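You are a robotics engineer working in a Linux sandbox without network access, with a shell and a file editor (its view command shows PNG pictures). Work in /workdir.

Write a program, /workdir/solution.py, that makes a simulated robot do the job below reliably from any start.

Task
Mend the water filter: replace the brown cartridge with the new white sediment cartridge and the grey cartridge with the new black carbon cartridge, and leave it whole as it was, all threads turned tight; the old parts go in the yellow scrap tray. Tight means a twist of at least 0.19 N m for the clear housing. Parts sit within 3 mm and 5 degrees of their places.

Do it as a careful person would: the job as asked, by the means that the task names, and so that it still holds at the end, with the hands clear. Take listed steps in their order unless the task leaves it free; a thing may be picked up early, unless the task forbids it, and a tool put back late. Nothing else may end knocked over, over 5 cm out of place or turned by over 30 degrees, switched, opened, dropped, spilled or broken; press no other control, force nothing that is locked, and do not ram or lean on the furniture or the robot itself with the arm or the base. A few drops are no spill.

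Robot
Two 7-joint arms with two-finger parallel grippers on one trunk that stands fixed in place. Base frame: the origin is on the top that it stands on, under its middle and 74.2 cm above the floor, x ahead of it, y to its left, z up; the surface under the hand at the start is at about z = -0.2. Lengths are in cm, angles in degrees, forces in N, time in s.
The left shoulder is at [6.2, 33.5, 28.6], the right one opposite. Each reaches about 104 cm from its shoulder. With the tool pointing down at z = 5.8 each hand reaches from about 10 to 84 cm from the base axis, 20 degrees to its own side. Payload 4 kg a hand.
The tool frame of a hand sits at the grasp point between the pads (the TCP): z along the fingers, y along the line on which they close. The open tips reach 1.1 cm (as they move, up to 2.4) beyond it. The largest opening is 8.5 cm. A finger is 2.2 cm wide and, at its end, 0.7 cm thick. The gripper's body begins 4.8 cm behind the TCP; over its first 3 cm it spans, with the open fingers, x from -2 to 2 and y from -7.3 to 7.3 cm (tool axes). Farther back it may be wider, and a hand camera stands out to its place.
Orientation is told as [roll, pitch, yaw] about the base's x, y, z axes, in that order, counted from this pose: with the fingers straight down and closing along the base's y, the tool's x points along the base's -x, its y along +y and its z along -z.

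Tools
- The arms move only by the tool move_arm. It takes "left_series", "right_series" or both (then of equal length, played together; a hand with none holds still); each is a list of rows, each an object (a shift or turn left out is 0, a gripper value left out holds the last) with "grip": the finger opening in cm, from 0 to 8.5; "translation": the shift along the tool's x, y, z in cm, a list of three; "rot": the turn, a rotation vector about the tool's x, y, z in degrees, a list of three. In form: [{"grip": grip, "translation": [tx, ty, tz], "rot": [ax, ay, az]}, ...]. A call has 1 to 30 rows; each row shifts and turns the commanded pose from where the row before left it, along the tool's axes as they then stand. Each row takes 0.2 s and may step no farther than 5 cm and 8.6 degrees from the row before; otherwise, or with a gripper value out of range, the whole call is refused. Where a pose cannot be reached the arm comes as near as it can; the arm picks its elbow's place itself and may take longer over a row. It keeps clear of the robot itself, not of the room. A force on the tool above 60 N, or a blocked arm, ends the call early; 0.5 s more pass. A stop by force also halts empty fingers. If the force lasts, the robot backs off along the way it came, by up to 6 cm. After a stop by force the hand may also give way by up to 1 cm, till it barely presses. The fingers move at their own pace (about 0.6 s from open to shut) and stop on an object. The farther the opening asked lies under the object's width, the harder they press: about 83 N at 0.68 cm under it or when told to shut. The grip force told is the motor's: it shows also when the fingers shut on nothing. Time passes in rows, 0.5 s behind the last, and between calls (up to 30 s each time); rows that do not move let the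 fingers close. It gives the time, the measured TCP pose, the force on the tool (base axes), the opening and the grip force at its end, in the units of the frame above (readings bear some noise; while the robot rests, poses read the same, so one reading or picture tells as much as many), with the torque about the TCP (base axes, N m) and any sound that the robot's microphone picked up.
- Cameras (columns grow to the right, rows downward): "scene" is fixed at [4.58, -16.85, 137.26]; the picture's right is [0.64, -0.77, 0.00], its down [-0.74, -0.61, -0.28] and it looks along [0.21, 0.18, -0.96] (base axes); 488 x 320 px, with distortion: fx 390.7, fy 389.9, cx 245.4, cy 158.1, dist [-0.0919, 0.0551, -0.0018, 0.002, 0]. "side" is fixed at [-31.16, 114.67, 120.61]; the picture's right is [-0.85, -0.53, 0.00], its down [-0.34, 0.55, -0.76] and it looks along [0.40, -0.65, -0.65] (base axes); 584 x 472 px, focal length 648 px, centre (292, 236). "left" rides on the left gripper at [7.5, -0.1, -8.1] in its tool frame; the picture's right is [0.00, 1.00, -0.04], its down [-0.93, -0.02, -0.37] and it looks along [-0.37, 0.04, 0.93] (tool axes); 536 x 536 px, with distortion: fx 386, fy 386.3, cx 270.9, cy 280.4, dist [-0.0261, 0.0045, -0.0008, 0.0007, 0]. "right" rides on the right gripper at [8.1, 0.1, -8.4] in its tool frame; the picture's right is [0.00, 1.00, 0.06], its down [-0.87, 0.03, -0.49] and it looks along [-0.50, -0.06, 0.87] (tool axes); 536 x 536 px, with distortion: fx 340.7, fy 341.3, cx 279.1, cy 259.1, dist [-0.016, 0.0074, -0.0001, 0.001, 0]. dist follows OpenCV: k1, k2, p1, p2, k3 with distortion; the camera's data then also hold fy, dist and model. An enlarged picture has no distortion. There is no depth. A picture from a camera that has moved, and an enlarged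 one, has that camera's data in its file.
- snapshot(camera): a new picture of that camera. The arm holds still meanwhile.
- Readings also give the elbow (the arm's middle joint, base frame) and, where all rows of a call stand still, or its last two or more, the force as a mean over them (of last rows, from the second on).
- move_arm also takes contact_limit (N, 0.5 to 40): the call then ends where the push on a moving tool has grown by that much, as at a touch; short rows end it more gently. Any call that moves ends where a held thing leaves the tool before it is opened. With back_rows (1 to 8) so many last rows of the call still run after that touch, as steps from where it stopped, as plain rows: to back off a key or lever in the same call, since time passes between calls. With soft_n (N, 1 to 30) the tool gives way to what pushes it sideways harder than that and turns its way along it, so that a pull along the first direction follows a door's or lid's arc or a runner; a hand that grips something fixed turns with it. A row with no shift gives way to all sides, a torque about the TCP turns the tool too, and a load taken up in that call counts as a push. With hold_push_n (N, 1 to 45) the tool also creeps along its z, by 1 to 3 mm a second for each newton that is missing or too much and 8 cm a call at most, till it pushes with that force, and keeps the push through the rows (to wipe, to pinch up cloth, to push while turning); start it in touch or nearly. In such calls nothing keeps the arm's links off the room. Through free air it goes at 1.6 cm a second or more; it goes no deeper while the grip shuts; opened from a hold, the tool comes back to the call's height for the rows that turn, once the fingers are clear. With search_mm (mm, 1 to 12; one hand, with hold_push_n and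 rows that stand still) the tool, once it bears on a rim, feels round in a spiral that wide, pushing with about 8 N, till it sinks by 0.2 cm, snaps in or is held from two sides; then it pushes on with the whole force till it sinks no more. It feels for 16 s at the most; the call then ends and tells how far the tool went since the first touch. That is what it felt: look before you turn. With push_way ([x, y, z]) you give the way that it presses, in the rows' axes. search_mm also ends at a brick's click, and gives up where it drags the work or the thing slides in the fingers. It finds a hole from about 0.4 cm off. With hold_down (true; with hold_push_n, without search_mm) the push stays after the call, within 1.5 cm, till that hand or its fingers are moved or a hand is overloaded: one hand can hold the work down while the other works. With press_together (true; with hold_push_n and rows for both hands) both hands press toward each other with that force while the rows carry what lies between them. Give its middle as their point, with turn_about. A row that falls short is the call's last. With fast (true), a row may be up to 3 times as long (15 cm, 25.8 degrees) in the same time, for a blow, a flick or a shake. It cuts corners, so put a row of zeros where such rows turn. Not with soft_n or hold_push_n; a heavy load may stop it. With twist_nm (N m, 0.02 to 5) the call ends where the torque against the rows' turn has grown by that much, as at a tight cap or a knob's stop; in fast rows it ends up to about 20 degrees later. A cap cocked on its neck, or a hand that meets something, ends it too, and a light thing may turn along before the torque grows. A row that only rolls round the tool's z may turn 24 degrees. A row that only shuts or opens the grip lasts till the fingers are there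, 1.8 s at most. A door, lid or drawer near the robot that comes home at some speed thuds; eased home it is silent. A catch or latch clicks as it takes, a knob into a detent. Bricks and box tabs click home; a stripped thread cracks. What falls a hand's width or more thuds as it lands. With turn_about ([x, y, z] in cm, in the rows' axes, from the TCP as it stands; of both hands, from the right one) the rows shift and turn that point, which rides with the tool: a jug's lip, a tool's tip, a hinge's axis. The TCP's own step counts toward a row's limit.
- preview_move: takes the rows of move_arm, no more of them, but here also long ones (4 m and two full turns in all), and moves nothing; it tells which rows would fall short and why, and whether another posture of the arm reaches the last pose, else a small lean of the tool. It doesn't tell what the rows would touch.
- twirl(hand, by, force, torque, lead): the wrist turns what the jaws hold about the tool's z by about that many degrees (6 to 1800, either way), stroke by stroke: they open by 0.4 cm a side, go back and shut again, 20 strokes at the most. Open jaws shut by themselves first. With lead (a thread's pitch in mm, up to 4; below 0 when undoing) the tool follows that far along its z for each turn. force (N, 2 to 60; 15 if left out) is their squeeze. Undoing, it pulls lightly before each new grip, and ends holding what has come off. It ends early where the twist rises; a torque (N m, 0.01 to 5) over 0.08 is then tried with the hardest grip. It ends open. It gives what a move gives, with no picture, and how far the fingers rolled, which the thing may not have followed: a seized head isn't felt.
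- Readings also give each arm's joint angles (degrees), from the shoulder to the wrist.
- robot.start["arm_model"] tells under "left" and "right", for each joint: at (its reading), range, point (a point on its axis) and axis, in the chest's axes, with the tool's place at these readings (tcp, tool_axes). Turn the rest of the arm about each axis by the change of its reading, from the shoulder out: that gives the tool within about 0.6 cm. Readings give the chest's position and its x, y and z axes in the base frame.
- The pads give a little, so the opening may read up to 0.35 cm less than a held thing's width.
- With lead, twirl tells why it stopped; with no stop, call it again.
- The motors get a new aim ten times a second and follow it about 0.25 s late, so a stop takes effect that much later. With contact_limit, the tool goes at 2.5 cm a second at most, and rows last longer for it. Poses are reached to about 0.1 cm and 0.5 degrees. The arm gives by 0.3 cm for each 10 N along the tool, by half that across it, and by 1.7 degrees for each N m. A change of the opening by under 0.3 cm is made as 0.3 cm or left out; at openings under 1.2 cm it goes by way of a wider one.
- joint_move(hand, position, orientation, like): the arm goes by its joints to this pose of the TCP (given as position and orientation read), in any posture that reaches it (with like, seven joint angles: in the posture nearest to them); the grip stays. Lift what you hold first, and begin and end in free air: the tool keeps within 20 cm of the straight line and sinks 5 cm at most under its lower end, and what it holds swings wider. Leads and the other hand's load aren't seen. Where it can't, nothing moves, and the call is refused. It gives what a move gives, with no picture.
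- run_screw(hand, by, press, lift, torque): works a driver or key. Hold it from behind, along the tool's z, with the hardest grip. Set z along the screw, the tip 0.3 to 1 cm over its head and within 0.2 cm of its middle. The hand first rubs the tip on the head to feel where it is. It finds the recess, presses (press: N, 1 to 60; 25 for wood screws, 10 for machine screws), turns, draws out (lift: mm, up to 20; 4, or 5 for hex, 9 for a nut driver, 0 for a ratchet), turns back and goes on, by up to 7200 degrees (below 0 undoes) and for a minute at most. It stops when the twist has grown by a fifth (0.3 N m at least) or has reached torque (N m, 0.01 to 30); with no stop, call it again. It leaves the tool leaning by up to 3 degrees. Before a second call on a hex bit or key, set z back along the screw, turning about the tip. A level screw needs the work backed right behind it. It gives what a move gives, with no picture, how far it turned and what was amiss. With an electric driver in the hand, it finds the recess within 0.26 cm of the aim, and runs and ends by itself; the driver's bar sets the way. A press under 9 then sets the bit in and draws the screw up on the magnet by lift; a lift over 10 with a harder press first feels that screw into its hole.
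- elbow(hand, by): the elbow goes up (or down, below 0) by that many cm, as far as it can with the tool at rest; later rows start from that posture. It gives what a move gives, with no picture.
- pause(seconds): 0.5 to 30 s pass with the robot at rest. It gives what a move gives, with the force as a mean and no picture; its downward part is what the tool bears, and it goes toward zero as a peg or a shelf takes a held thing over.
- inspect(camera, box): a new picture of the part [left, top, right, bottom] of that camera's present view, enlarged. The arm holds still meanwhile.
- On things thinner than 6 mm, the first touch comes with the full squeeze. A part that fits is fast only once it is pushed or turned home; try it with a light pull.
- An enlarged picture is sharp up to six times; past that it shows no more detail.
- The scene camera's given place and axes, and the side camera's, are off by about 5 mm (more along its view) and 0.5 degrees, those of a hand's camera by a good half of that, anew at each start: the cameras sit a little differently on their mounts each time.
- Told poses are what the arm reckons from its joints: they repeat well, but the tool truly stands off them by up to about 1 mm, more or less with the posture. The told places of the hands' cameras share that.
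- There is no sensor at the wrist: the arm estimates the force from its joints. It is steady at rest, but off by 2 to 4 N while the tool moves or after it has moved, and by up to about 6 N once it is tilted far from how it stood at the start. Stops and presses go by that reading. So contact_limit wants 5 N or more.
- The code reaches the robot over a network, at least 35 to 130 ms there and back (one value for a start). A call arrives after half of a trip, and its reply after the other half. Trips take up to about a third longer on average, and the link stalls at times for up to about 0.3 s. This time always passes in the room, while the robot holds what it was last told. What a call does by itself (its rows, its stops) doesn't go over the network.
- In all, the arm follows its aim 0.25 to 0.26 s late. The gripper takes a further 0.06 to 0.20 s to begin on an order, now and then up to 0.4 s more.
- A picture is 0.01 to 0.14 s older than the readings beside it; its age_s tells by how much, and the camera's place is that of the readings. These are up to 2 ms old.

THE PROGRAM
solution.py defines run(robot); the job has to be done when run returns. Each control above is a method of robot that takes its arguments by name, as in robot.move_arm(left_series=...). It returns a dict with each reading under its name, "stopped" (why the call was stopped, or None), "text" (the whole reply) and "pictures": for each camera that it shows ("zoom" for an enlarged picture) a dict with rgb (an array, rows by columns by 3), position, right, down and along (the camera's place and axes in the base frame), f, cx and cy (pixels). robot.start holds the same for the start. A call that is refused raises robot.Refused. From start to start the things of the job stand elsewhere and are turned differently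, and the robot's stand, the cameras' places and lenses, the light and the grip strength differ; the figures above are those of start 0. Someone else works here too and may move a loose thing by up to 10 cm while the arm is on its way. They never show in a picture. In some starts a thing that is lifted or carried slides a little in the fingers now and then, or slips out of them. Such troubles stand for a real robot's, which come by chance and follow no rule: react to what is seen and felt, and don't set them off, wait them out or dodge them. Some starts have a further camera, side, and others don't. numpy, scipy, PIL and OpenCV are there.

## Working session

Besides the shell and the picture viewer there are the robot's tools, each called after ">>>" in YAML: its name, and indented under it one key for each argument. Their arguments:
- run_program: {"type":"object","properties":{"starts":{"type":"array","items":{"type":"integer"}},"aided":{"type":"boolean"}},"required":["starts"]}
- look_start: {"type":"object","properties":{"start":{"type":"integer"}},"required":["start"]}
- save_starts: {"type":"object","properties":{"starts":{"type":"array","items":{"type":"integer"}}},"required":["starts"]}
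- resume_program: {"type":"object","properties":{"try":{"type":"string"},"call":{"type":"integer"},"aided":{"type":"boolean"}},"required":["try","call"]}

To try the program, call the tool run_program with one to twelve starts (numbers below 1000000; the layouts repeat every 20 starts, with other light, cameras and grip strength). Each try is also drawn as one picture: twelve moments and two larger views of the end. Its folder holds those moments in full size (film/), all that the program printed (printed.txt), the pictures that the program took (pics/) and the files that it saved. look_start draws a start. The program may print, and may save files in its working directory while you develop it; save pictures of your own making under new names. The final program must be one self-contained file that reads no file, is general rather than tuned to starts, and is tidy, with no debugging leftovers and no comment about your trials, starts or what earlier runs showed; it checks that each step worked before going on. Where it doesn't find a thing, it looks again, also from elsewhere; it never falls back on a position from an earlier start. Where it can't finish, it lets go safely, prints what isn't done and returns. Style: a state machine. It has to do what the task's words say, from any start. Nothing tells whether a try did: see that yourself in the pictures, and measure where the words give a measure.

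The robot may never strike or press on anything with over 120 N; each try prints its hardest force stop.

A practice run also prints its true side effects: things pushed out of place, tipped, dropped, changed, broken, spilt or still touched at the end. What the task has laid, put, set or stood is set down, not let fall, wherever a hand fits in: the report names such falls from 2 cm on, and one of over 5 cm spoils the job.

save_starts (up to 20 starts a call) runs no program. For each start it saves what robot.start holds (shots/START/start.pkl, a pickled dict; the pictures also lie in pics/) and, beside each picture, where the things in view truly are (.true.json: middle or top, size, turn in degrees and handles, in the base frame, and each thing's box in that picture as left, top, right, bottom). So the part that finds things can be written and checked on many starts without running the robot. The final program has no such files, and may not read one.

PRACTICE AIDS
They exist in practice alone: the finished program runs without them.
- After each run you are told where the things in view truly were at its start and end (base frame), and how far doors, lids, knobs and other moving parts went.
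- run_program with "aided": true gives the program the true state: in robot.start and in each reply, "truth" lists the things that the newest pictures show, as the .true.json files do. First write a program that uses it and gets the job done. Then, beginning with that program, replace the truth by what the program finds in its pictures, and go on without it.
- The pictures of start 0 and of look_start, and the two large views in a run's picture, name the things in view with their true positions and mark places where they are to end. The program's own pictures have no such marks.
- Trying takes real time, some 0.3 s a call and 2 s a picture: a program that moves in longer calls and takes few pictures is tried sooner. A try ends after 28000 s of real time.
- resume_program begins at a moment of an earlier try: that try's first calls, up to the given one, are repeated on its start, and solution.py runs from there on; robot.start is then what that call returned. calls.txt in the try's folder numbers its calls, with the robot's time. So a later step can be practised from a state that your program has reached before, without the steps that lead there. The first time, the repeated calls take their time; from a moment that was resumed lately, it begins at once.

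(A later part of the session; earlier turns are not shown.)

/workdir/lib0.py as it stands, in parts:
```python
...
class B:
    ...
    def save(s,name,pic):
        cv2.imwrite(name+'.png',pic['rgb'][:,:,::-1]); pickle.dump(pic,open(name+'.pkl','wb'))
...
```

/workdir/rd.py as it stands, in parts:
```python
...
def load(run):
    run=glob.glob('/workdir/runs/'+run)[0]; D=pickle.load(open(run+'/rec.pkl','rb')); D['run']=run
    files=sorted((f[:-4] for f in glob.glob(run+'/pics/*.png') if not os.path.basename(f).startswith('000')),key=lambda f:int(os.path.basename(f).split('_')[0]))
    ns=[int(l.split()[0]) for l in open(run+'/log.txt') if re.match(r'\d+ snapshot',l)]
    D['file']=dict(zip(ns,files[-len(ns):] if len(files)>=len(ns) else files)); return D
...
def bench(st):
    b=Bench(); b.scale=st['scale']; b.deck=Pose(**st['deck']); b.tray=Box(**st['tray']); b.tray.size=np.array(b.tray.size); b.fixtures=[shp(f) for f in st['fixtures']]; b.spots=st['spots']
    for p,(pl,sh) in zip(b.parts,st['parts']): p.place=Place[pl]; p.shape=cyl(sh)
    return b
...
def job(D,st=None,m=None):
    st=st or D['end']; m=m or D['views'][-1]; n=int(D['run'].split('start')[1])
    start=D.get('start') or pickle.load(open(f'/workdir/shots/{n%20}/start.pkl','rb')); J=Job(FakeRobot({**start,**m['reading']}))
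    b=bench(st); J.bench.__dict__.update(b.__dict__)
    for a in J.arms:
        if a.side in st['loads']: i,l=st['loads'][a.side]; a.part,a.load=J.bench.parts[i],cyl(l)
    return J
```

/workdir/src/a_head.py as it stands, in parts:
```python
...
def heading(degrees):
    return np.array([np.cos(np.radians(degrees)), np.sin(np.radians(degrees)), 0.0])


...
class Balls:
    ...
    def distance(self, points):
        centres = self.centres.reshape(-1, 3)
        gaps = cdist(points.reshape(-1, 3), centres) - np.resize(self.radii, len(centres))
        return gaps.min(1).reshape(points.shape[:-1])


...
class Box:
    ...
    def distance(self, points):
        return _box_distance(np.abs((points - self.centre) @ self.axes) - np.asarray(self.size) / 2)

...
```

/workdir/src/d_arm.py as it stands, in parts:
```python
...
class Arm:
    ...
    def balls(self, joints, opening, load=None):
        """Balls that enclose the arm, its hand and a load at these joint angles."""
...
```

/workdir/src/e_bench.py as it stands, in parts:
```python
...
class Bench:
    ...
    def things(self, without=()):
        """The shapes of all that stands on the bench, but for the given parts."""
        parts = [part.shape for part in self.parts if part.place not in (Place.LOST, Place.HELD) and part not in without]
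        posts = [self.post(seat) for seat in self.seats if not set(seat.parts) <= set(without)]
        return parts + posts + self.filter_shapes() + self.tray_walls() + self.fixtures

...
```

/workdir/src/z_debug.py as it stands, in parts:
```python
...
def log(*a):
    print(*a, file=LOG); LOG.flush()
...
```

View /workdir/shots/10/pics/000_side.png

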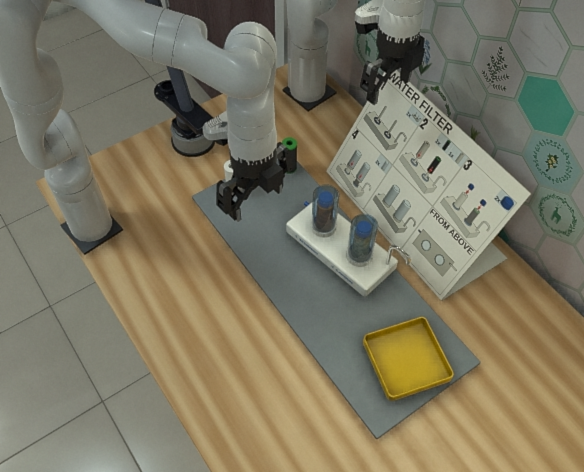

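View /workdir/runs/019_start230/film/03_106s.png

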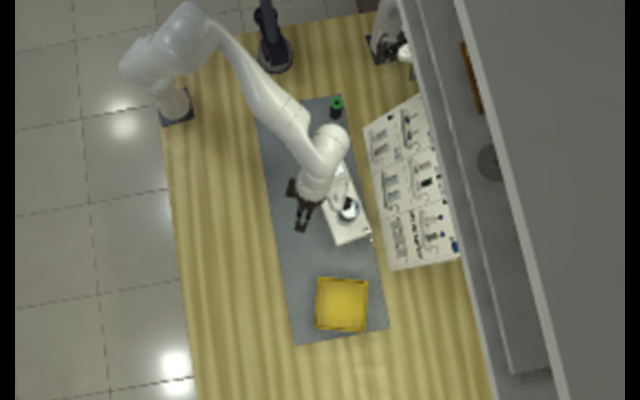

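```bash
cd /workdir && cat > t20.py <<'E'
from rd import *
np.set_printoptions(precision=1,suppress=True,linewidth=200)
for n in (10,30):
    s=pickle.load(open(f'shots/{n}/start.pkl','rb')); print(s['left_elbow'],s['left_position'],s['left_joint angles'],{k:v for k,v in s['pictures']['scene'].items() if k!='rgb'})
for r in ('019_start230','017_start210'):
    D=load(r); lines={int(l.split()[0]):l for l in open(D['run']+'/log.txt') if re.match(r'\d+ t',l)}
    print(r)
    prev=False
    for n,l in lines.items():
        if l.split()[3]=='l' and l.split()[2]=='joint' and ('leant' in l or prev): print('   ',l[:70],re.findall(r'leant[^\']*',l)); 
        if l.split()[3]=='l': prev='leant' in l and 0
    E=np.array([m['reading']['left_elbow'] for m in D['views']]); d=(E-[51.5,24.5,0])@heading(82)
    seen=set()
    for i in np.argsort(-d):
        k=tuple(np.round(E[i]/1.5))
        if k not in seen and len(seen)<9: seen.add(k); print(D['views'][i]['n'],E[i],round(d[i],1))
E
python3 t20.py; cat runs/019_start230/pics/000_scene.json
```

```text
[11.7, 33.39, 70.3] [40.16, 22.48, 31.6] [1.9, 8.0, -17.3, 96.6, 2.4, 75.7, 160.3] {'position': array([ 58.3,   2.7, 106.5]), 'right': array([-0.3,  0.9,  0. ]), 'down': array([ 0.9,  0.3, -0.2]), 'along': array([-0.2, -0.1, -1. ]), 'f': 288.4, 'cx': 240.1, 'cy': 164.0, 'fy': 288.9, 'dist': array([-0.1,  0. , -0. ,  0. ,  0. ]), 'model': 'radial', 'age_s': 0.025}
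[10.71, 32.81, 70.39] [35.27, 13.25, 37.59] [10.2, 6.8, -27.1, 87.4, 3.2, 86.6, 142.6] {'position': array([ 57.3, -12.4, 107.6]), 'right': array([0.2, 1. , 0. ]), 'down': array([ 1. , -0.2, -0.2]), 'along': array([-0.1,  0. , -1. ]), 'f': 313.1, 'cx': 247.5, 'cy': 164.4, 'fy': 313.8, 'dist': array([-0.1,  0. , -0. ,  0. ,  0. ]), 'model': 'radial', 'age_s': 0.074}
019_start230
    29 t76 joint l 0  [28.54, 24.71, 36.92] [0.0, -0.1, 160.3] F [-0.6, -0 ['leant on something, up to 31 N']
    47 t132 joint l 0  [28.62, 24.02, 36.39] [0.1, -0.1, 156.9] F [0.0, 1. ['leant on something, up to 55 N']
    48 t140 joint l 0  [41.03, 22.0, 36.99] [-0.1, 0.2, 20.1] F [-1.1, -0. ['leant on something, up to 29 N']
    77 t222 joint l 0  [28.58, 24.7, 36.8] [0.0, -0.6, 159.9] F [0.8, 0.0, ['leant on something, up to 41 N']
    95 t273 joint l 0  [28.63, 24.62, 36.67] [-0.1, -0.3, 159.4] F [1.0, - ['leant on something, up to 72 N']
    96 t275 joint l 0  [28.67, 24.79, 36.68] [-0.1, -0.5, 157.1] F [0.2, - ['leant on something, up to 89 N']
    97 t277 joint l 0  [28.77, 24.85, 36.75] [-0.1, -0.4, 155.0] F [0.4, - ['leant on something, up to 71 N']
    98 t278 joint l 0  [31.11, 23.18, 36.25] [0.2, -2.1, 147.1] F [-0.6, 0 ['leant on something, up to 54 N']
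    173 t502 joint l 0  [28.86, 23.81, 36.5] [-0.1, -0.1, 164.5] F [0.5, - ['leant on something, up to 41 N']
    185 t535 joint l 0  [42.96, 4.07, 22.05] [-0.2, 0.0, 160.1] F [-1.2, - ['leant on something, up to 16 N']
    304 t772 joint l 0  [28.6, 24.75, 36.87] [0.2, -0.3, 160.1] F [-0.1, - ['leant on something, up to 43 N']
    316 t808 joint l 0  [53.49, 4.72, 22.18] [-0.1, 0.2, -116.2] F [-2.0,  ['leant on something, up to 38 N']
    345 t850 joint l 0  [28.58, 24.82, 51.03] [0.0, -1.2, 160.0] F [-0.7,  ['leant on something, up to 13 N']
    346 t852 joint l 0  [28.53, 24.78, 37.07] [0.2, -0.2, 159.9] F [-0.5,  ['leant on something, up to 18 N']
177 [ 0.1 36.1 70.1] 4.3
139 [-0.8 36.1 70. ] 4.2
10 [ 4.4 34.6 70.6] 3.4
164 [ 0.7 35.  70.3] 3.3
161 [ 6.8 33.1 70.7] 2.3
51 [11.3 32.  70.3] 1.8
114 [11.2 31.8 70.3] 1.6
225 [12.2 25.8 69.6] -4.2
26 [10.4 24.7 69.6] -5.5
017_start210
    60 t170 joint l 0  [28.59, 24.7, 36.93] [0.2, -0.3, 160.1] F [1.6, -0. ['leant on something, up to 39 N']
    72 t202 joint l 0  [42.96, 4.1, 21.99] [0.0, -0.1, 160.1] F [-1.0, 1.5 ['leant on something, up to 8 N']
    185 t433 joint l 0  [28.6, 24.72, 36.86] [-0.1, -0.3, 160.1] F [0.7, - ['leant on something, up to 38 N']
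    186 t440 joint l 0  [53.4, 4.93, 22.05] [0.0, 0.2, -80.2] F [-1.4, 2.0 ['leant on something, up to 39 N']
    232 t542 joint l 0  [28.55, 24.76, 36.86] [0.2, 0.0, 159.9] F [2.5, 0. ['leant on something, up to 22 N']
    261 t610 joint l 0  [52.89, 5.06, 22.04] [0.0, 19.8, 67.8] F [-1.4, 1. ['leant on something, up to 19 N']
    371 t835 joint l 0  [28.48, 24.8, 37.03] [0.2, 0.1, 159.9] F [1.0, -0. ['leant on something, up to 6 N']
64 [-0.5 36.1 70. ] 4.3
375 [-0.8 36.1 70. ] 4.2
6 [15.2 33.1 69.6] 3.5
12 [ 4.4 34.5 70.6] 3.4
294 [ 5.7 34.1 70.6] 3.2
52 [ 0.7 34.8 70.3] 3.1
50 [ 6.7 33.1 70.7] 2.3
48 [ 6.9 33.  70.7] 2.2
220 [13.9 29.1 69.7] -0.7
{"position": [72.08, -11.14, 140.53], "right": [0.2874, 0.9578, 0.0], "down": [0.9388, -0.2817, -0.1982], "along": [-0.1899, 0.057, -0.9802], "f": 406.6, "cx": 231.0, "cy": 159.5, "fy": 406.2, "dist": [-0.0849, 0.0157, 0.001, 0.0007, 0], "model": "radial", "age_s": 0.126}
```

```bash
cd /workdir && python3 -c "
from PIL import Image
import glob
ims=[Image.open(f'shots/{n}/pics/000_scene.png').convert('RGB').resize((300,200)) for n in range(20)]
M=Image.new('RGB',(1500,800))
for i,im in enumerate(ims): M.paste(im,(i%5*300,i//5*200))
M.save('view/scenes20.png')"
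```

```text
(no output)
```

View /workdir/view/scenes20.png

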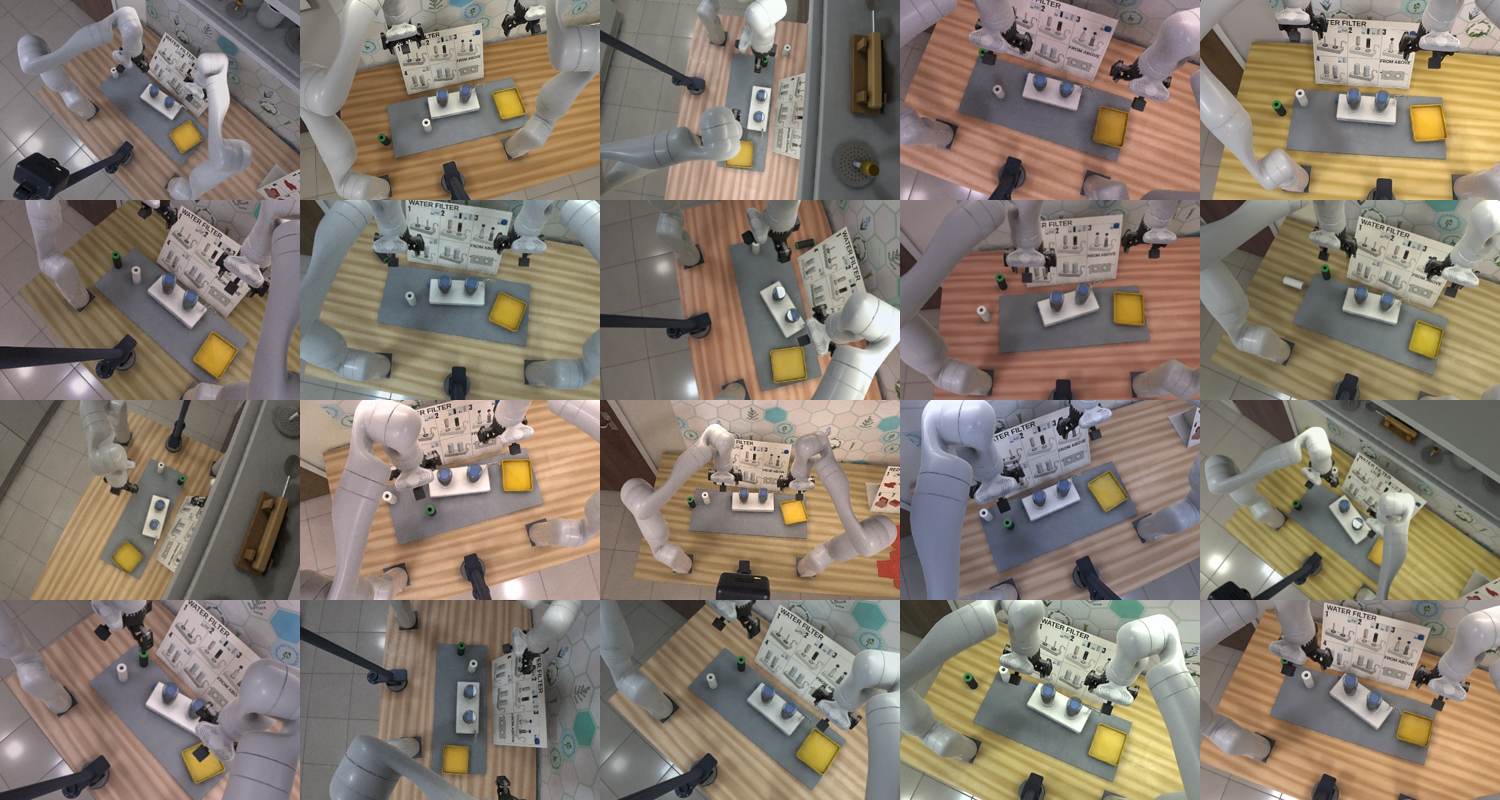

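```bash
cd /workdir && awk '/^def find_leaflet/,/^def find_clear/' src/c_find.py; cat src/z_debug.py; cat sim.py | head -150
```

```text
def find_leaflet(views, table, deck, shoulders):
    """The leaning leaflet and the wall behind it as boxes, or None."""
    slope = np.array([LEAFLET_LEAN, 0, LEAFLET_HEIGHT])
    half = LEAFLET_WIDTH / 2
    inside = [slope * 0.03 + (0, y, 0) for y in np.linspace(1 - half, half - 1, 16)]
    outside = [(-0.8, y, 0) for y in np.linspace(1 - half, half - 1, 16)]
    for side, share in product((-1, 1), np.linspace(0.04, 0.5, 8)):
        inside.append(slope * share + (0, side * (half - 0.8), 0))
        outside.append(slope * share + (0, side * (half + 0.8), 0))
    shifts = np.array(list(product(np.arange(4, 24, 0.8), np.arange(-16, 16, 0.8), [0])))
    best = (0.3, None, None)
    for side, skew in product((90, -90), range(-32, 33, 2)):
        axes = turn(UP, bearing(deck.axes[:, 0]) + side + skew)
        feet = at_height(deck.position, table) + shifts @ axes.T
        inner, outer = (feet[:, None] + np.array(points) @ axes.T for points in (inside, outside))
        scores = pooled(contrast(view, "white", inner, outer) for view in views)
        if scores.max() > best[0]:
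            best = (scores.max(), feet[np.argmax(scores)], axes)
    if best[1] is None:
        return None
    foot, axes = best[1:]
    sheet = axes @ turn(ACROSS, np.degrees(np.arctan2(LEAFLET_LEAN, LEAFLET_HEIGHT)))
    wall = max(LEAFLET_DEPTH, *((shoulder - foot) @ axes[:, 0] + 9.5 for shoulder in shoulders))
    return [Box(foot + axes @ slope / 2 + sheet[:, 0], sheet, (3, LEAFLET_WIDTH + 1, np.linalg.norm(slope) + 1)),
            Box(foot + axes[:, 0] * (wall + 20), axes, (40, 300, 300))]


def find_clear_ground(views, deck, board):


# ================================================================ DEBUG TAIL (development only)
import pickle, time, traceback
np.set_printoptions(precision=2, suppress=True, linewidth=200)
LOG = open('log.txt', 'w'); REC = []; DBG = {'n': 0, 'truth': None, 'job': None}
def log(*a):
    print(*a, file=LOG); LOG.flush()
def T(name):
    t = DBG['truth']
    if isinstance(t, dict): t = t['things']
    return [x for x in t or [] if x['name'] == name]
_call = Link.call
def call(self, control, **k):
    try: r = _call(self, control, **k)
    except Setback as e:
        log('REFUSED', control, k, e); raise
    DBG['n'] += 1
    if control == 'snapshot':
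        if 'truth' in r: DBG['truth'] = r['truth']
        DBG['pic'] = DBG['n']; DBG['cam'] = k['camera']
        log(DBG['n'], 'snapshot', k['camera']); return r
    h = k.get('hand') or ('left' if 'left_series' in k else 'right')
    ex = [l for l in r['text'].split('\n') if not l.startswith(('left_', 'right_', 'chest', 't:', 'stopped')) and 'joints allow' not in l]
    log(DBG['n'], f"t{r['t']:.0f}", control[:5], h[0], len(k.get(h + '_series', [])), {a[:9]: v for a, v in k.items() if a in ('contact_limit', 'hold_push_n', 'twist_nm', 'search_mm')} or '',
        r[h + '_position'], r[h + '_orientation'], 'F', r[h + '_contact_force'], 'Tz', r[h + '_wrist_torque'][2], 'w', r[h + '_width'], 'g', round(r[h + '_grip_force']),
        'j3', round(r[h + '_joint angles'][2]), 'j7', round(r[h + '_joint angles'][6]), r['stopped'] or '', ex or '')
    return r
Link.call = call
_vinit = View.__init__
def vinit(self, *a):
    _vinit(self, *a)
    self.meta = dict(n=DBG['pic'], cam=DBG['cam'], truth=DBG['truth'],
                     reading={k: v for k, v in DBG['job'].eyes.link.readings.items() if k.startswith(('left_', 'right_'))})
    DBG.setdefault('views', []).append(self.meta)
View.__init__ = vinit
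def state():
    j = DBG['job']; b = j.bench
    d = lambda s: None if s is None else dict(s.__dict__)
    return dict(parts=[(p.place.name, d(p.shape)) for p in b.parts], deck=d(b.deck), scale=b.scale, tray=d(b.tray), fixtures=[d(f) for f in b.fixtures], spots=b.spots,
                mounts={a.side: a.mount.copy() for a in j.arms}, loads={a.side: (b.parts.index(a.part), d(a.load)) for a in j.arms if a.part})
def record(what, views, **k):
    REC.append(dict(what=what, views=[v.meta for v in views], state=state(), **k))
def true_shape(part, near=None):
    c = T(part.kind.name)
    if not c: return None
    b = DBG['job'].bench
    if near is None and part.shape is not None: near = part.shape.centre
    if part.place is Place.LOST:
        twins = [p.shape.centre for p in b.parts if p is not part and p.kind is part.kind]
        c = [t for t in c if all(np.linalg.norm(t['centre'] - x) > 2 for x in twins)]
        if not c: return None
    t = c[0] if near is None else min(c, key=lambda t: np.linalg.norm(t['centre'] - near))
    axis = UP if t['tilt'] < 45 else -UP if t['tilt'] > 135 else heading(t['yaw'] + 90)
    s = Cylinder(np.array(t['centre'], float), axis, part.kind.radius * b.scale, part.kind.height * b.scale); s.tilt = t['tilt']
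    return s
def true_deck():
    t = T('water filter base')
    if not t or 'base' not in DBG: return None
    axes = turn(UP, t[0]['yaw'] + DBG['base'][1])
    return Pose(t[0]['centre'] + axes @ DBG['base'][0], axes)
def wrap(name):
    real = getattr(Eyes, name)
    def outer(f):
        setattr(Eyes, name, lambda self, *a: f(self, lambda: real(self, *a), *a))
    return outer
_fit, _refine, _find = fit_curves, refine, find_part
def fit_curves(*a):
    r = _fit(*a); DBG['sup'] = round(r[1], 2); return r
def refine(*a):
    r = _refine(*a); DBG['score'] = round(r[0], 2); return r
_like = likeness
def likeness(*a):
    r = _like(*a); DBG['like'] = round(r.max(), 2); return r
def find_part(*a):
    r = _find(*a); DBG['score'] = round(r[0], 2); return r
@wrap('track_filter')
def _(self, real, views):
    record('filter', views); d = true_deck(); b = self.bench; old = b.deck
    try: real()
    finally: log('  SEE filter', DBG['sup'], 'moved', (b.deck.position - old.position)[:2], 'ERR', d and np.ravel([(b.socket(s) - b.socket(s, d))[:2] for s in b.seats]))
@wrap('track')
def _(self, real, part, views):
    record('track', views, part=self.bench.parts.index(part)); s = true_shape(part); old = part.shape
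    try: real()
    finally: log('  SEE', part.kind.name, DBG['score'], 'moved', part.shape.centre - old.centre, 'ERR', s and (part.shape.centre - s.centre, s.tilt))
@wrap('track_load')
def _(self, real, arm, view):
    record('load', [view]); old = arm.load; real(); s = true_shape(arm.part, arm.held.centre)
    log('  SEE load', arm.part.kind.name, DBG['like'], 'moved', arm.load.centre - old.centre, round(angle_between(arm.load.axis, old.axis), 1), 'ERR', s and (arm.load.centre - s.into(arm.pose).centre, s.tilt))
@wrap('track_tray')
def _(self, real, views):
    record('tray', views); t = T('yellow scrap tray'); b = self.bench; old = b.tray
    try: real()
    finally: log('  SEE tray', DBG['sup'], 'moved', b.tray.centre - old.centre, 'ERR', t and (b.tray.centre - t[0]['centre'], np.sort(b.tray.size) - np.sort(t[0]['size'])))
@wrap('likeliest')
def _(self, real, part, views, around, reach, *ro):
    record('search', views, part=self.bench.parts.index(part), around=around, reach=reach); t0 = time.process_time(); score, shape = real(); s = true_shape(part)
    log('  SEE search', part.kind.name, round(score, 2), shape and (shape.centre, shape.axis), 'TRUE', s and (s.centre, s.tilt), 'cpu', round(time.process_time() - t0))
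    return score, shape
@wrap('on_seat')
def _(self, real, part, views):
    record('seat', views, part=self.bench.parts.index(part)); r = real()
    log('  SEE seat', part.kind.name, DBG['score'], r and r.centre - self.bench.home(part).centre); return r
_step = Job.step
def step(self, st):
    if st is not State.DECIDE: log('==', st.name, self.part and (self.part.kind.name, self.part.seat.side), 'fitter', self.fitter and self.fitter.side, 'real', round(time.time() - DBG['t0']), 'cpu', round(time.process_time()))
    return _step(self, st)
Job.step = step
_sinit = Setback.__init__
def sinit(self, *a):
    _sinit(self, *a); log('SETBACK', *a)
Setback.__init__ = sinit
def run(robot):
    DBG['t0'] = time.time(); DBG['truth'] = robot.start.get('truth'); DBG['truth0'] = DBG['truth']
    if DBG['truth'] and T('water filter base') and T('brown cartridge') and T('grey cartridge'):
        p, q = (np.array(T(n)[0]['centre']) for n in ('brown cartridge', 'grey cartridge')); t = T('water filter base')[0]
        deck = at_height((p + q) / 2, p[2] - 4.4 * level_distance(p, q) / 10.2)
        DBG['base'] = ((deck - t['centre']) @ turn(UP, bearing(q - p)), bearing(q - p) - t['yaw'])
    DBG['job'] = job = Job(robot)
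    try: job.run()
    except Exception: log(traceback.format_exc()); print(traceback.format_exc()[-900:])
    finally:
        pickle.dump(dict(rec=REC, views=DBG.get('views'), truth0=DBG['truth0'], end=state()), open('rec.pkl', 'wb'))
        print('real', round(time.time() - DBG['t0']), 'calls', DBG['n'])
# offline run of the state machine with a fake robot: python3 sim.py DROP_PROB starts...
from rd import *
import io,contextlib
def truth(n):
    T=[]
    for f in glob.glob(f'/workdir/shots/{n}/**/*.true.json',recursive=True):
        t=json.load(open(f)); T+=t['things'] if isinstance(t,dict) else t
    return T
class Sim:
    Refused=KeyError
    def __init__(s,n,p,seed=0):
        s.start=pickle.load(open(f'/workdir/shots/{n}/start.pkl','rb')); s.T=truth(n)+truth((n+20)%40); s.r={k:v for k,v in s.start.items() if k.startswith(('left_','right_'))}; s.t=0; s.rolled=Counter(); s.n=n; s.p=p; s.rng=np.random.default_rng(n+100*seed); s.drops=[]; s.true={}
    def arm(s,h): return s.J.arms[h=='right']
    def put(s,h,pose):
        s.r[h+'_position']=pose.position; s.r[h+'_orientation']=Rotation.from_matrix(pose.axes@FINGERS_DOWN).as_euler('xyz',degrees=True); s.r[h+'_joint angles']=s.arm(h).solve(pose)
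    def out(s,stopped=None): return dict(s.r,stopped=stopped,text='heard: snap')
    def pause(s,seconds): return s.out()
    def level(s,p):
        return s.J.bench.board if s.boardbox.distance(p)<0 else s.J.bench.table
    def joint_move(s,hand,position,orientation,like):
        a=s.arm(hand); b=s.J.bench; s.t+=1+np.abs(like-a.joints).max()/20
        if a.part and s.r[hand+'_grip_force']>6 and s.rng.random()<s.p and len(s.drops)<2:
            for k in range(999):
                ax=heading(s.rng.uniform(0,360)) if s.rng.random()<(.4 if a.part.kind is CAP else .9) else UP*(1 if a.part.kind is not CAP else s.rng.choice([1,-1]))
                sh=replace(a.held,axis=ax); c=a.held.centre+s.rng.normal(size=3)*(3+k/10); sh.centre=at_height(c,s.level(c)+sh.rise+.4*(b.tray.distance(at_height(c,b.board+1))<0))
                sp=max(sh.height/2-sh.radius,0)
                if c[0]>15 and min(t.distance(sh.centre+np.outer([-sp,0,sp],ax)).min() for t in b.things([a.part]))>sh.radius: break
            s.true[a.part]=sh; s.drops.append((a.part.kind.name,sh.centre.round(),ax.round(1))); s.r[hand+'_grip_force']=0; return s.out('left the tool')
        s.put(hand,a.chain(np.array(like))[2]); s.r[hand+'_contact_force']=[0,0,0]; return s.out()
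    def move_arm(s,left_series=None,right_series=None,**k):
        h='left' if left_series else 'right'; a=s.arm(h); b=s.J.bench; pose=a.pose; s.t+=.7; s.r[h+'_contact_force']=[0,0,0]
        if k.get('hold_down'):
            s.r[h+'_contact_force']=[0,0,30]; pose=pose.raised(-1.2); s.put(h,pose.turned(turn(unit(np.cross(pose.axes[:,2],UP)),s.rng.uniform(2,6)),pose.position)); return s.out()
        if 'push_way' in k and 'translation' in (left_series or right_series)[0]:
            d=pose.axes@np.sum([r['translation'] for r in left_series or right_series],0); q=s.J.part; sh=q.shape; al=sh.axis*(d@sh.axis)
            s.true[q]=replace(sh,centre=sh.centre+(d if sh.upright else al+(d-al)/2))
        for row in left_series or right_series:
            s.t+=.2
            if 'grip' in row:
                near=[p for p in b.parts if p.shape is not None and p.place is not Place.LOST and p.shape.distance(pose.carry([(0,0,1.5)]))[0]<.6 and 2*p.shape.radius>row['grip']>0]
                s.r[h+'_width']=2*near[0].shape.radius if near else row['grip']; s.r[h+'_grip_force']=80*bool(near)
            new=Pose(pose.position+pose.axes@row.get('translation',[0,0,0]),pose.axes@Rotation.from_rotvec(row.get('rot',[0,0,0]),degrees=True).as_matrix())
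            if 'twist_nm' in k and a.part:
                if s.rolled[a.part]+row['rot'][2]>0: s.put(h,pose); return s.out('torque')
                s.rolled[a.part]=max(s.rolled[a.part]+row['rot'][2],-790)
            if 'contact_limit' in k and a.part and new.position[2]<pose.position[2]:
                l=a.load.out_of(new); hm=b.home(a.part)
                z=hm.foot[2]+.65*(a.part.kind is HOUSING) if level_distance(hm.centre,l.centre)<.5 else b.board+.4 if b.tray.distance(at_height(l.centre,b.board+1))<0 else s.level(l.centre)
                if l.centre[2]-l.rise<z: s.put(h,pose); return s.out('force')
            pose=new
        s.put(h,pose); return s.out()
def survey(E):
    s=E.link.robot; b,P=E.bench,E.pilot; T=lambda n:tt(s.T,n)
    p,q=(np.array(T(n)[0]['centre']) for n in('brown cartridge','grey cartridge'))
    b.deck=None; b.fixtures=[standing(MAST_FOOT,5.5,40)]+[standing(at_height(a.shoulder,0),6,18) for a in P.arms]; E.sweep()
    b.scale=level_distance(p,q)/10.2; b.set_deck(Pose((p+q)/2-UP*4.4*b.scale,turn(UP,bearing(q-p))))
    t=T('water filter leaflet')[0]; A=turn(UP,t['yaw']+90); foot=at_height(t['centre'],b.table)-A[:,0]*9.65; sh=A@turn(ACROSS,27)
    wall=max(LEAFLET_DEPTH,*((a.shoulder-foot)@A[:,0]+9.5 for a in P.arms))
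    b.fixtures+=[Box(foot+A@[6.75,0,13.25]+sh[:,0],sh,(3,43,31)),Box(foot+A[:,0]*(wall+20),A,(40,300,300))]
    for a in P.arms: E.look_at(b.deck.position+UP*10,5,[a])
    t=T('yellow scrap tray')[0]; b.tray=Box(np.array(t['centre']),turn(UP,t['yaw']),np.array(t['size']))
    for x in b.seats:
        x.new.shape=tshape(dict(truth=s.T),x.new.kind,np.array(T(x.new.kind.name)[0]['centre']),b.scale); x.new.place=Place.LOOSE; E.look_at(x.new.shape.centre,3)
    t=(T('grey board') or [dict(centre=[29.6,-11.8,0.1],yaw=-93,size=[68,27])])[0]; s.boardbox=Box(at_height(t['centre'],b.board),turn(UP,t['yaw']),(t['size'][0],t['size'][1],99)); g=grid(at_height(b.deck.position,b.board),50,1.0); d=s.boardbox.distance(g)
    g[d>0,2]-=1; ok=((d<-4.5)|((d>4.5)&((g-t['centre'])@A[:,0]>-35)&((g-t['centre'])@A[:,1]<47)))&(g[:,0]>15)&(b.fixtures[-1].distance(g)>LEAFLET_DEPTH-3)
    b.spots=g[ok&(np.min([x.distance(g+UP) for x in b.things()+[b.tray]],0)>5.5)]
Eyes.survey=survey
for n in('view','overview','track','track_filter','track_tray'): setattr(Eyes,n,lambda *a:None)
def track(E,part,views):
    s=E.link.robot; b=E.bench
    if s.p<0 and s.rng.random()<-s.p and len(s.drops)<3:
        for k in range(999):
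            c=part.shape.centre+heading(s.rng.uniform(0,360))*s.rng.uniform(4,10); sh=replace(part.shape,centre=at_height(c,s.level(c)+part.shape.rise))
            if min(t.distance(sh.core).min() for t in b.things([part])+[b.tray])>sh.radius+.5: break
        s.true[part]=sh; s.drops.append((part.kind.name,sh.centre.round())); part.place=Place.LOST; raise Setback('slipped')
Eyes.track=track
def search(E,part):
    E.look_at(at_height(part.shape.centre,E.bench.board+3),4); part.shape=E.link.robot.true[part]; part.place=Place.LOOSE
Eyes.search=search
Eyes.check_result=lambda E:(E.look_at(E.bench.tray.centre+UP*3,3),E.look_at(E.bench.deck.position+UP*6,3))
def go(n,p=0,seed=0):
    s=Sim(n,p,seed); s.J=J=Job(s); o=io.StringIO(); t=time.time()
    with contextlib.redirect_stdout(o): J.run()
    L=o.getvalue().splitlines()
    print(n,'OK' if L[-1].startswith('The') else 'FAIL',J.fitter and J.fitter.side[0],J.stroke,f't{s.t:.0f} cpu{time.time()-t:.0f}',{k[:48]:v for k,v in Counter(L[:-1]).items() if 'slipped' not in k} or '',[k[0].name[0]+k[1].kind.name[:3]+str(v) for k,v in J.tries.items() if k[0] in(State.STAND,State.FREE)] or '',str(s.drops).replace('array','').replace('  ',' ') if s.drops and len(L)>1 else '',flush=True); return J
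def plot(J,extra=(),pts=()):
    I=np.full((536,536,3),255,np.uint8); b=J.bench; k=4.6; f=lambda p:(np.stack([268-np.array(p)[...,1]*k,480-np.array(p)[...,0]*k],-1)).astype(np.int32)
    for p in b.spots: cv2.circle(I,f(p).tolist(),1,(150,220,150),-1)
    for s in b.things():
        if isinstance(s,Box): cv2.polylines(I,[cv2.convexHull(f(s.outline(0)))],True,(0,0,0))
        else: cv2.polylines(I,[f(s.outline(s.centre+UP*999+.1))],True,(0,0,255))
    for B in [J.brace_room,*extra]:
        for c,r in zip(B.centres,B.radii): cv2.circle(I,f(c).tolist(),int(r*k),(255,int(np.clip(c[2]*4,0,230)),0),1)
    for p in pts: cv2.circle(I,f(p).tolist(),3,(255,0,255),-1)
    return I
if __name__=='__main__':
    for n in sys.argv[2:]: go(int(n)%40,float(sys.argv[1]),int(n)//40)
```

```bash
cd /workdir && f() { sed "s/'hardest[^']*', //; s/'stops so far[^']*'//; s/the force on the tool changed.*tool got/FORCE/; s/; the commanded.*one//" | cut -c1-230; }; grep -v snapshot runs/019_start216/log.txt | grep -B12 -A6 -m1 -E "above 60|force above|hardest force|over 60|60 N" | f; echo; grep -v snapshot runs/019_start229/log.txt | grep -B12 -A12 -m1 "SETBACK something" | f; echo;  grep -v snapshot runs/018_start205/log.txt | grep -B6 -A2 -m1 "leant" | f
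```

```text
275 t635 move_ r 7  [34.83, -21.29, 26.67] [0.0, 0.2, 143.9] F [0.4, -0.4, -2.3] Tz -0.17 w 3.73 g 52 j3 0 j7 -58  
  SEE load grey cartridge 0.26 moved [ 0.  -0.  -0.2] 0.0 ERR (array([ 0.22, -0.  , -0.27]), 0)
277 t640 joint r 0  [30.39, -37.46, 26.47] [-0.1, 0.0, -170.2] F [0.4, 0.1, -1.0] Tz -0.08 w 3.73 g 51 j3 1 j7 21  
  SEE load grey cartridge 0.24 moved [-0.   -0.   -0.05] 0.0 ERR (array([ 0.15, -0.03, -0.32]), 0)
279 t646 joint r 0  [30.37, -37.44, 26.46] [0.0, 0.2, 90.0] F [0.4, 0.5, -1.3] Tz -0.05 w 3.73 g 51 j3 0 j7 -80  
  SEE load grey cartridge 0.23 moved [-0.  0. -0.] 0.0 ERR (array([ 0.21,  0.03, -0.31]), 0)
  SEE tray 0.89 moved [ 0.04 -0.06  0.1 ] ERR (array([-0.06, -0.08, -0.02]), array([ 0.1 , -0.32, -0.11]))
  SEE load grey cartridge 0.23 moved [0. 0. 0.] 0.0 ERR (array([ 0.21,  0.03, -0.31]), 0)
282 t653 move_ r 30 {'contact_l': 6.0} [30.38, -37.52, 11.81] [0.0, 0.2, 90.0] F [0.5, 0.7, -1.0] Tz 0.14 w 3.73 g 51 j3 0 j7 -80  
283 t655 move_ r 7 {'contact_l': 6.0} [30.35, -37.54, 8.33] [0.0, 0.2, 90.0] F [-0.5, 0.1, -1.7] Tz 0.19 w 3.73 g 50 j3 1 j7 -79  
284 t658 move_ r 24 {'contact_l': 6.0} [30.38, -37.54, 7.2] [0.0, 0.2, 90.0] F [-0.3, 0.7, -0.9] Tz 0.12 w 3.73 g 52 j3 1 j7 -79 stopped in row 10 (right hand): FORCE 
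285 t659 move_ r 7 {'contact_l': 6.0} [30.42, -37.54, 7.2] [0.0, 0.2, 90.0] F [-0.1, 0.6, -0.7] Tz 0.1 w 3.73 g 51 j3 1 j7 -79 stopped in row 4 (right hand): FORCE 
286 t660 move_ r 1  [30.43, -37.47, 7.29] [0.0, 0.2, 90.0] F [-0.3, 0.1, -1.5] Tz -0.1 w 5.11 g 0 j3 1 j7 -79 stopped in row 1 (right hand): the force on the tool passed its limit at 60 N (the readings are from after the stop) []
287 t662 move_ r 8  [30.37, -37.53, 22.38] [-0.1, 0.2, 90.0] F [0.2, -0.8, -0.7] Tz -0.06 w 3.76 g 0 j3 2 j7 -80  []
== FIT ('black carbon cartridge', 1) fitter right real 1109 cpu 42
288 t667 joint r 0  [19.72, -52.67, 36.98] [-0.1, 0.2, 125.0] F [0.6, 1.7, -1.4] Tz -0.15 w 3.76 g 0 j3 0 j7 0  []
289 t668 move_ l 1  [19.8, 52.6, 36.97] [-0.2, 0.2, -125.2] F [0.1, 0.4, 1.3] Tz -0.01 w 5.72 g 0 j3 1 j7 0  []
290 t671 joint l 0  [35.5, 37.96, 30.11] [0.1, 0.1, -120.6] F [0.4, -0.6, 0.3] Tz 0.19 w 5.72 g 0 j3 -6 j7 -50  []
291 t675 joint l 0  [33.59, 12.92, 22.44] [0.2, -0.1, -116.3] F [0.7, 0.8, 0.6] Tz 0.1 w 5.72 g 0 j3 -1 j7 -100  []

192 t451 move_ r 1  [37.7, 7.35, 19.67] [0.0, 0.0, -132.0] F [0.8, -0.3, 1.8] Tz 0.1 w 5.09 g 0 j3 0 j7 -3  
193 t453 move_ r 6 {'contact_l': 6.0} [37.69, 7.38, 16.66] [0.0, 0.0, -132.0] F [0.4, 0.0, 1.3] Tz 0.25 w 5.09 g 0 j3 0 j7 -4  
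194 t454 move_ r 1  [37.66, 7.39, 16.68] [0.0, 0.0, -132.0] F [1.6, 0.4, 1.1] Tz 0.25 w 3.12 g 52 j3 0 j7 -4  
195 t459 move_ r 20 {'contact_l': 40} [37.62, 7.4, 19.71] [0.0, 0.0, -132.0] F [2.2, 0.0, -1.9] Tz 0.19 w 3.12 g 52 j3 0 j7 -4  ['heard: pop']
196 t460 move_ r 2  [37.62, 7.39, 23.29] [0.0, 0.0, -132.1] F [2.8, 0.1, -2.2] Tz 0.05 w 3.12 g 52 j3 0 j7 -4  
  SEE load blue end cap 0.09 moved [0. 0. 0.] 0.0 ERR (array([0.01, 0.02, 0.07]), 2)
198 t466 joint r 0  [32.09, -14.07, 23.28] [0.3, -0.1, 105.0] F [-0.5, 1.0, -1.4] Tz 0.22 w 3.12 g 52 j3 1 j7 -110  
  SEE load blue end cap 0.05 moved [0. 0. 0.] 0.0 ERR (array([0.07, 0.04, 0.08]), 2)
200 t473 move_ r 30 {'contact_l': 6.0} [32.14, -14.08, 8.24] [-0.3, 0.2, 105.0] F [1.1, -0.5, 0.9] Tz 0.2 w 3.12 g 52 j3 0 j7 -112  
201 t475 move_ r 7 {'contact_l': 6.0} [32.18, -14.07, 5.95] [-0.4, -0.1, 105.1] F [1.0, -0.1, -0.8] Tz 0.18 w 3.12 g 52 j3 0 j7 -111 stopped in row 7 (right hand): FORCE 
202 t476 move_ r 6 {'contact_l': 6.0} [32.16, -14.06, 5.81] [-0.4, -0.5, 105.1] F [2.9, -2.4, 1.4] Tz 0.16 w 3.12 g 53 j3 -1 j7 -111 stopped in row 5 (right hand): FORCE 
  SEE load blue end cap 0.4 moved [-0.   -0.   -0.15] 0.0 ERR (array([ 0.04,  0.04, -0.1 ]), 2)
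SETBACK something is in the way of setting the part down
== RECOVER ('blue end cap', -1) fitter right real 820 cpu 40
204 t479 move_ r 9  [32.06, -13.88, 23.13] [-0.4, -0.1, 105.1] F [-0.9, -0.5, -0.5] Tz 0.11 w 3.12 g 52 j3 0 j7 -111  
  SEE load blue end cap 0.05 moved [0. 0. 0.] 0.0 ERR (array([-0.03,  0.02, -0.12]), 2)
206 t485 joint r 0  [50.12, -44.02, 23.11] [-0.2, -0.1, 149.7] F [1.7, 0.9, 0.7] Tz 0.23 w 3.12 g 52 j3 1 j7 -16  
  SEE load blue end cap 0.35 moved [-0.  0.  0.] 0.0 ERR (array([ 0.03,  0.  , -0.1 ]), 2)
208 t492 move_ r 30 {'contact_l': 6.0} [50.09, -44.07, 8.1] [0.2, -0.2, 150.2] F [0.4, -0.5, 1.3] Tz 0.25 w 3.12 g 52 j3 1 j7 -15  
209 t494 move_ r 9 {'contact_l': 6.0} [50.05, -44.12, 3.61] [0.2, -0.2, 150.2] F [1.4, -1.1, 0.4] Tz 0.27 w 3.12 g 52 j3 1 j7 -15  
210 t497 move_ r 22 {'contact_l': 6.0} [50.11, -44.12, 2.55] [0.2, -0.1, 149.7] F [0.5, 0.6, 1.3] Tz 0.24 w 3.12 g 52 j3 1 j7 -15 stopped in row 10 (right hand): FORCE 
211 t498 move_ r 6 {'contact_l': 6.0} [50.13, -44.13, 2.55] [0.2, -0.1, 149.7] F [0.9, 0.1, 0.8] Tz 0.23 w 3.12 g 52 j3 1 j7 -15 stopped in row 4 (right hand): FORCE 
212 t500 move_ r 1  [50.14, -44.13, 2.57] [0.2, -0.1, 149.7] F [0.8, 0.0, 0.9] Tz 0.25 w 4.6 g 0 j3 1 j7 -15  
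213 t502 move_ r 11  [49.97, -44.1, 22.9] [0.2, -0.1, 149.7] F [1.6, -0.2, -1.2] Tz 0.07 w 4.6 g 0 j3 2 j7 -15  
== UNCAP ('blue end cap', 1) fitter right real 885 cpu 41

127 t330 move_ l 3 {'contact_l': 6.0} [33.22, -7.62, 21.76] [0.2, 0.3, 48.0] F [0.5, -1.3, 1.4] Tz -0.12 w 8.17 g 0 j3 -1 j7 76  
  SEE filter 0.98 moved [ 0.03 -0.21] ERR [-0.09  0.02  0.01  0.02]
129 t332 move_ l 1  [33.16, -7.76, 21.04] [-0.1, -0.2, 48.0] F [2.4, -1.5, 0.4] Tz -0.02 w 8.17 g 0 j3 -1 j7 75  
130 t334 move_ l 12 {'contact_l': 6.0} [33.24, -7.84, 15.33] [-0.1, -0.2, 48.0] F [3.5, 0.6, 1.2] Tz -0.05 w 8.17 g 0 j3 -2 j7 75  
131 t336 move_ l 1  [33.2, -7.84, 15.39] [0.2, 0.2, 48.0] F [0.7, 0.8, 1.3] Tz -0.05 w 5.87 g 45 j3 -2 j7 75  
132 t339 move_ l 12 {'twist_nm': 1.6} [33.25, -7.83, 15.54] [0.2, -0.2, -167.6] F [-0.3, 0.5, -0.2] Tz -0.1 w 5.87 g 45 j3 25 j7 -54  
133 t340 move_ l 1  [33.33, -7.82, 15.47] [-0.1, -0.1, -167.9] F [1.3, -0.6, -1.0] Tz -0.12 w 7.24 g 0 j3 25 j7 -54  ['the left forearm leant on something, up to 6 N']
134 t343 move_ l 12  [33.32, -7.86, 15.43] [0.1, 0.0, 48.0] F [2.9, 0.4, 1.7] Tz 0.03 w 7.24 g 0 j3 -13 j7 69  
135 t344 move_ l 1  [33.23, -7.89, 15.45] [0.1, -0.1, 48.0] F [3.5, 0.4, 1.7] Tz 0.06 w 7.24 g 0 j3 -13 j7 69  
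```

```bash
cd /workdir && cat > t21.py <<'E'
from rd import *
np.set_printoptions(precision=1,suppress=True,linewidth=200)
D=load('019_start216')
for m in D['views']:
    if 200<m['n']<560:
        t=[(t['name'][:6],t['centre'],t['tilt'],t['yaw']) for t in m['truth'] if t['name'][:6] in('yellow','brown ','grey c')]
        if any(x[0]=='yellow' for x in t): print(m['n'],t)
D=load('019_start229')
r=[r for r in D['rec'] if r['views'][-1]['n']==203][0]; m=r['views'][-1]; J=job(D,r['state'],m); L,R=J.arms
print([(t['name'][:9],t['centre'],t['yaw']) for t in m['truth']], J.bench.deck)
B=R.balls(R.joints,R.opening,R.load)
for s in J.bench.things()+[L.body]:
    g=s.distance(B.centres)-B.radii
    if g.min()<3: print(type(s).__name__,getattr(s,'centre',''),g.min().round(1),B.centres[g.argmin()],B.radii[g.argmin()])
print(L.pose,L.joints,R.joints,D['file'][203])
E
python3 t21.py | cut -c1-400 | uniq -f1 | head -50; grep -E "^28[5-7]\b" runs/019_start216/calls.txt | cut -c1-400
```

```text
216 [('brown ', [35.8, -10.4, 8.6], 0, -95.0), ('grey c', [34.8, -21.2, 8.6], 0, -95.0), ('yellow', [27.9, -40.0, 1.2], 0, -7.0)]
225 [('brown ', [35.8, -10.4, 24.5], 0, -96.0), ('grey c', [34.8, -21.2, 8.6], 0, -95.0), ('yellow', [27.9, -40.0, 1.2], 0, -7.0)]
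227 [('brown ', [29.9, -43.0, 24.4], 0, -62.0), ('grey c', [34.8, -21.2, 8.6], 0, -95.0), ('yellow', [27.9, -40.0, 1.2], 0, -7.0)]
229 [('brown ', [29.8, -43.0, 24.4], 0, -162.0), ('grey c', [34.8, -21.2, 8.6], 0, -95.0), ('yellow', [27.9, -40.0, 1.2], 0, -7.0)]
241 [('brown ', [29.8, -43.0, 5.1], 0, -162.0), ('grey c', [34.8, -21.2, 8.6], 0, -95.0), ('yellow', [27.9, -40.0, 1.2], 0, -7.0)]
276 [('brown ', [29.8, -43.0, 5.1], 0, -162.0), ('grey c', [34.7, -21.2, 24.5], 0, -95.0), ('yellow', [27.9, -40.0, 1.2], 0, -7.0)]
278 [('brown ', [29.8, -43.0, 5.1], 0, -162.0), ('grey c', [30.3, -37.5, 24.3], 0, -49.0), ('yellow', [27.9, -40.0, 1.2], 0, -7.0)]
280 [('brown ', [29.8, -43.0, 5.1], 0, -162.0), ('grey c', [30.4, -37.3, 24.3], 0, -149.0), ('yellow', [27.9, -40.0, 1.2], 0, -7.0)]
292 [('brown ', [29.8, -44.0, 5.1], 0, -165.0), ('grey c', [30.6, -37.4, 5.1], 0, -152.0), ('yellow', [27.6, -41.3, 1.2], 0, -8.0)]
453 [('brown ', [29.8, -44.1, 5.1], 0, -165.0), ('grey c', [30.6, -37.5, 5.1], 0, -152.0), ('yellow', [27.6, -41.3, 1.2], 0, -8.0)]
527 [('brown ', [29.8, -44.2, 5.1], 0, -165.0), ('grey c', [30.7, -37.5, 5.1], 0, -152.0), ('yellow', [27.6, -41.4, 1.2], 0, -8.0)]
285 659.2 s move_arm
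286 659.9 s move_arm
287 662.1 s move_armTraceback (most recent call last):
  File "/workdir/t21.py", line 10, in <module>
    print([(t['name'][:9],t['centre'],t['yaw']) for t in m['truth']], J.bench.deck)
                          ~^^^^^^^^^^
KeyError: 'centre'
```

```bash
cd /workdir && sed -i "s/^print(\[(t\['name'\]\[:9\],t\['centre'\],t\['yaw'\]) for t in m\['truth'\]\]/print([(t['name'][:9],t.get('centre'),t.get('yaw')) for t in m['truth']]/" t21.py && python3 t21.py | tail -n +12 | grep -v "^[0-9]" | cut -c1-900
```

```text
[('white sed', [31.3, 20.1, 5.4], 104.0), ('black car', [45.1, 26.5, 5.4], -129.0), ('blue end ', [32.2, -14.0, 4.1], 152.0), ('clear hou', [46.4, -36.1, 6.0], -66.0), ('blue end ', [38.5, -3.4, 15.0], -86.0), ('clear hou', [33.3, -39.1, 6.0], 91.0), ('brown car', [37.8, 7.3, 9.3], -86.0), ('grey cart', [38.5, -3.4, 9.3], -86.0), ('scrap', None, 90.0), ('water fil', [38.2, 0.8, 8.1], -86.0), ('grey boar', [32.2, 0.6, 0.3], -90.0), ('yellow sc', [32.0, -24.6, 2.1], 90.0), ('water fil', [57.5, -3.4, 13.1], -91.0)] Pose(position=array([38.1,  2. ,  4.6]), axes=array([[ 0.1,  1. ,  0. ],
       [-1. ,  0.1,  0. ],
       [ 0. ,  0. ,  1. ]]))
Box [38.1  2.   2.7] 2.2 [ 34.  -13.1   4. ] 0.65
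Box [ 42.2 -10.7   8.7] 2.2 [ 37.4 -12.8  12. ] 2.3
Box [ 32.  -19.1   2. ] 2.9 [ 32.3 -14.1   4. ] 1.8493256625819976
Balls  1.6 [ 32.2 -14.2  15.3] 4.4
Pose(position=array([33.8,  0.5,  6.7]), axes=array([[-0.7,  0.3,  0.6],
       [ 0.7,  0.6,  0.5],
       [-0.3,  0.8, -0.6]])) [ 80.2  53.9  -0.4 100.   51.   68.1  96.4] [  34.8   28.1   -0.8  129.     0.2   22.4 -110.6] /workdir/runs/019_start229/pics/241_right
```

```bash
cd /workdir && ls runs/019_start229/film; python3 -c "
from PIL import Image
import glob
a=Image.open('runs/019_start229/pics/241_right.png').convert('RGB'); b=Image.open(sorted(glob.glob('runs/019_start229/film/*'))[6]).convert('RGB')
M=Image.new('RGB',(536+b.width,536)); M.paste(a,(0,0)); M.paste(b,(536,0)); M.save('view/a.png')"
```

```text
00_0s.png
01_41s.png
02_102s.png
03_157s.png
04_234s.png
05_328s.png
06_502s.png
07_697s.png
08_868s.png
09_1017s.png
10_1261s.png
11_1399s.png
```

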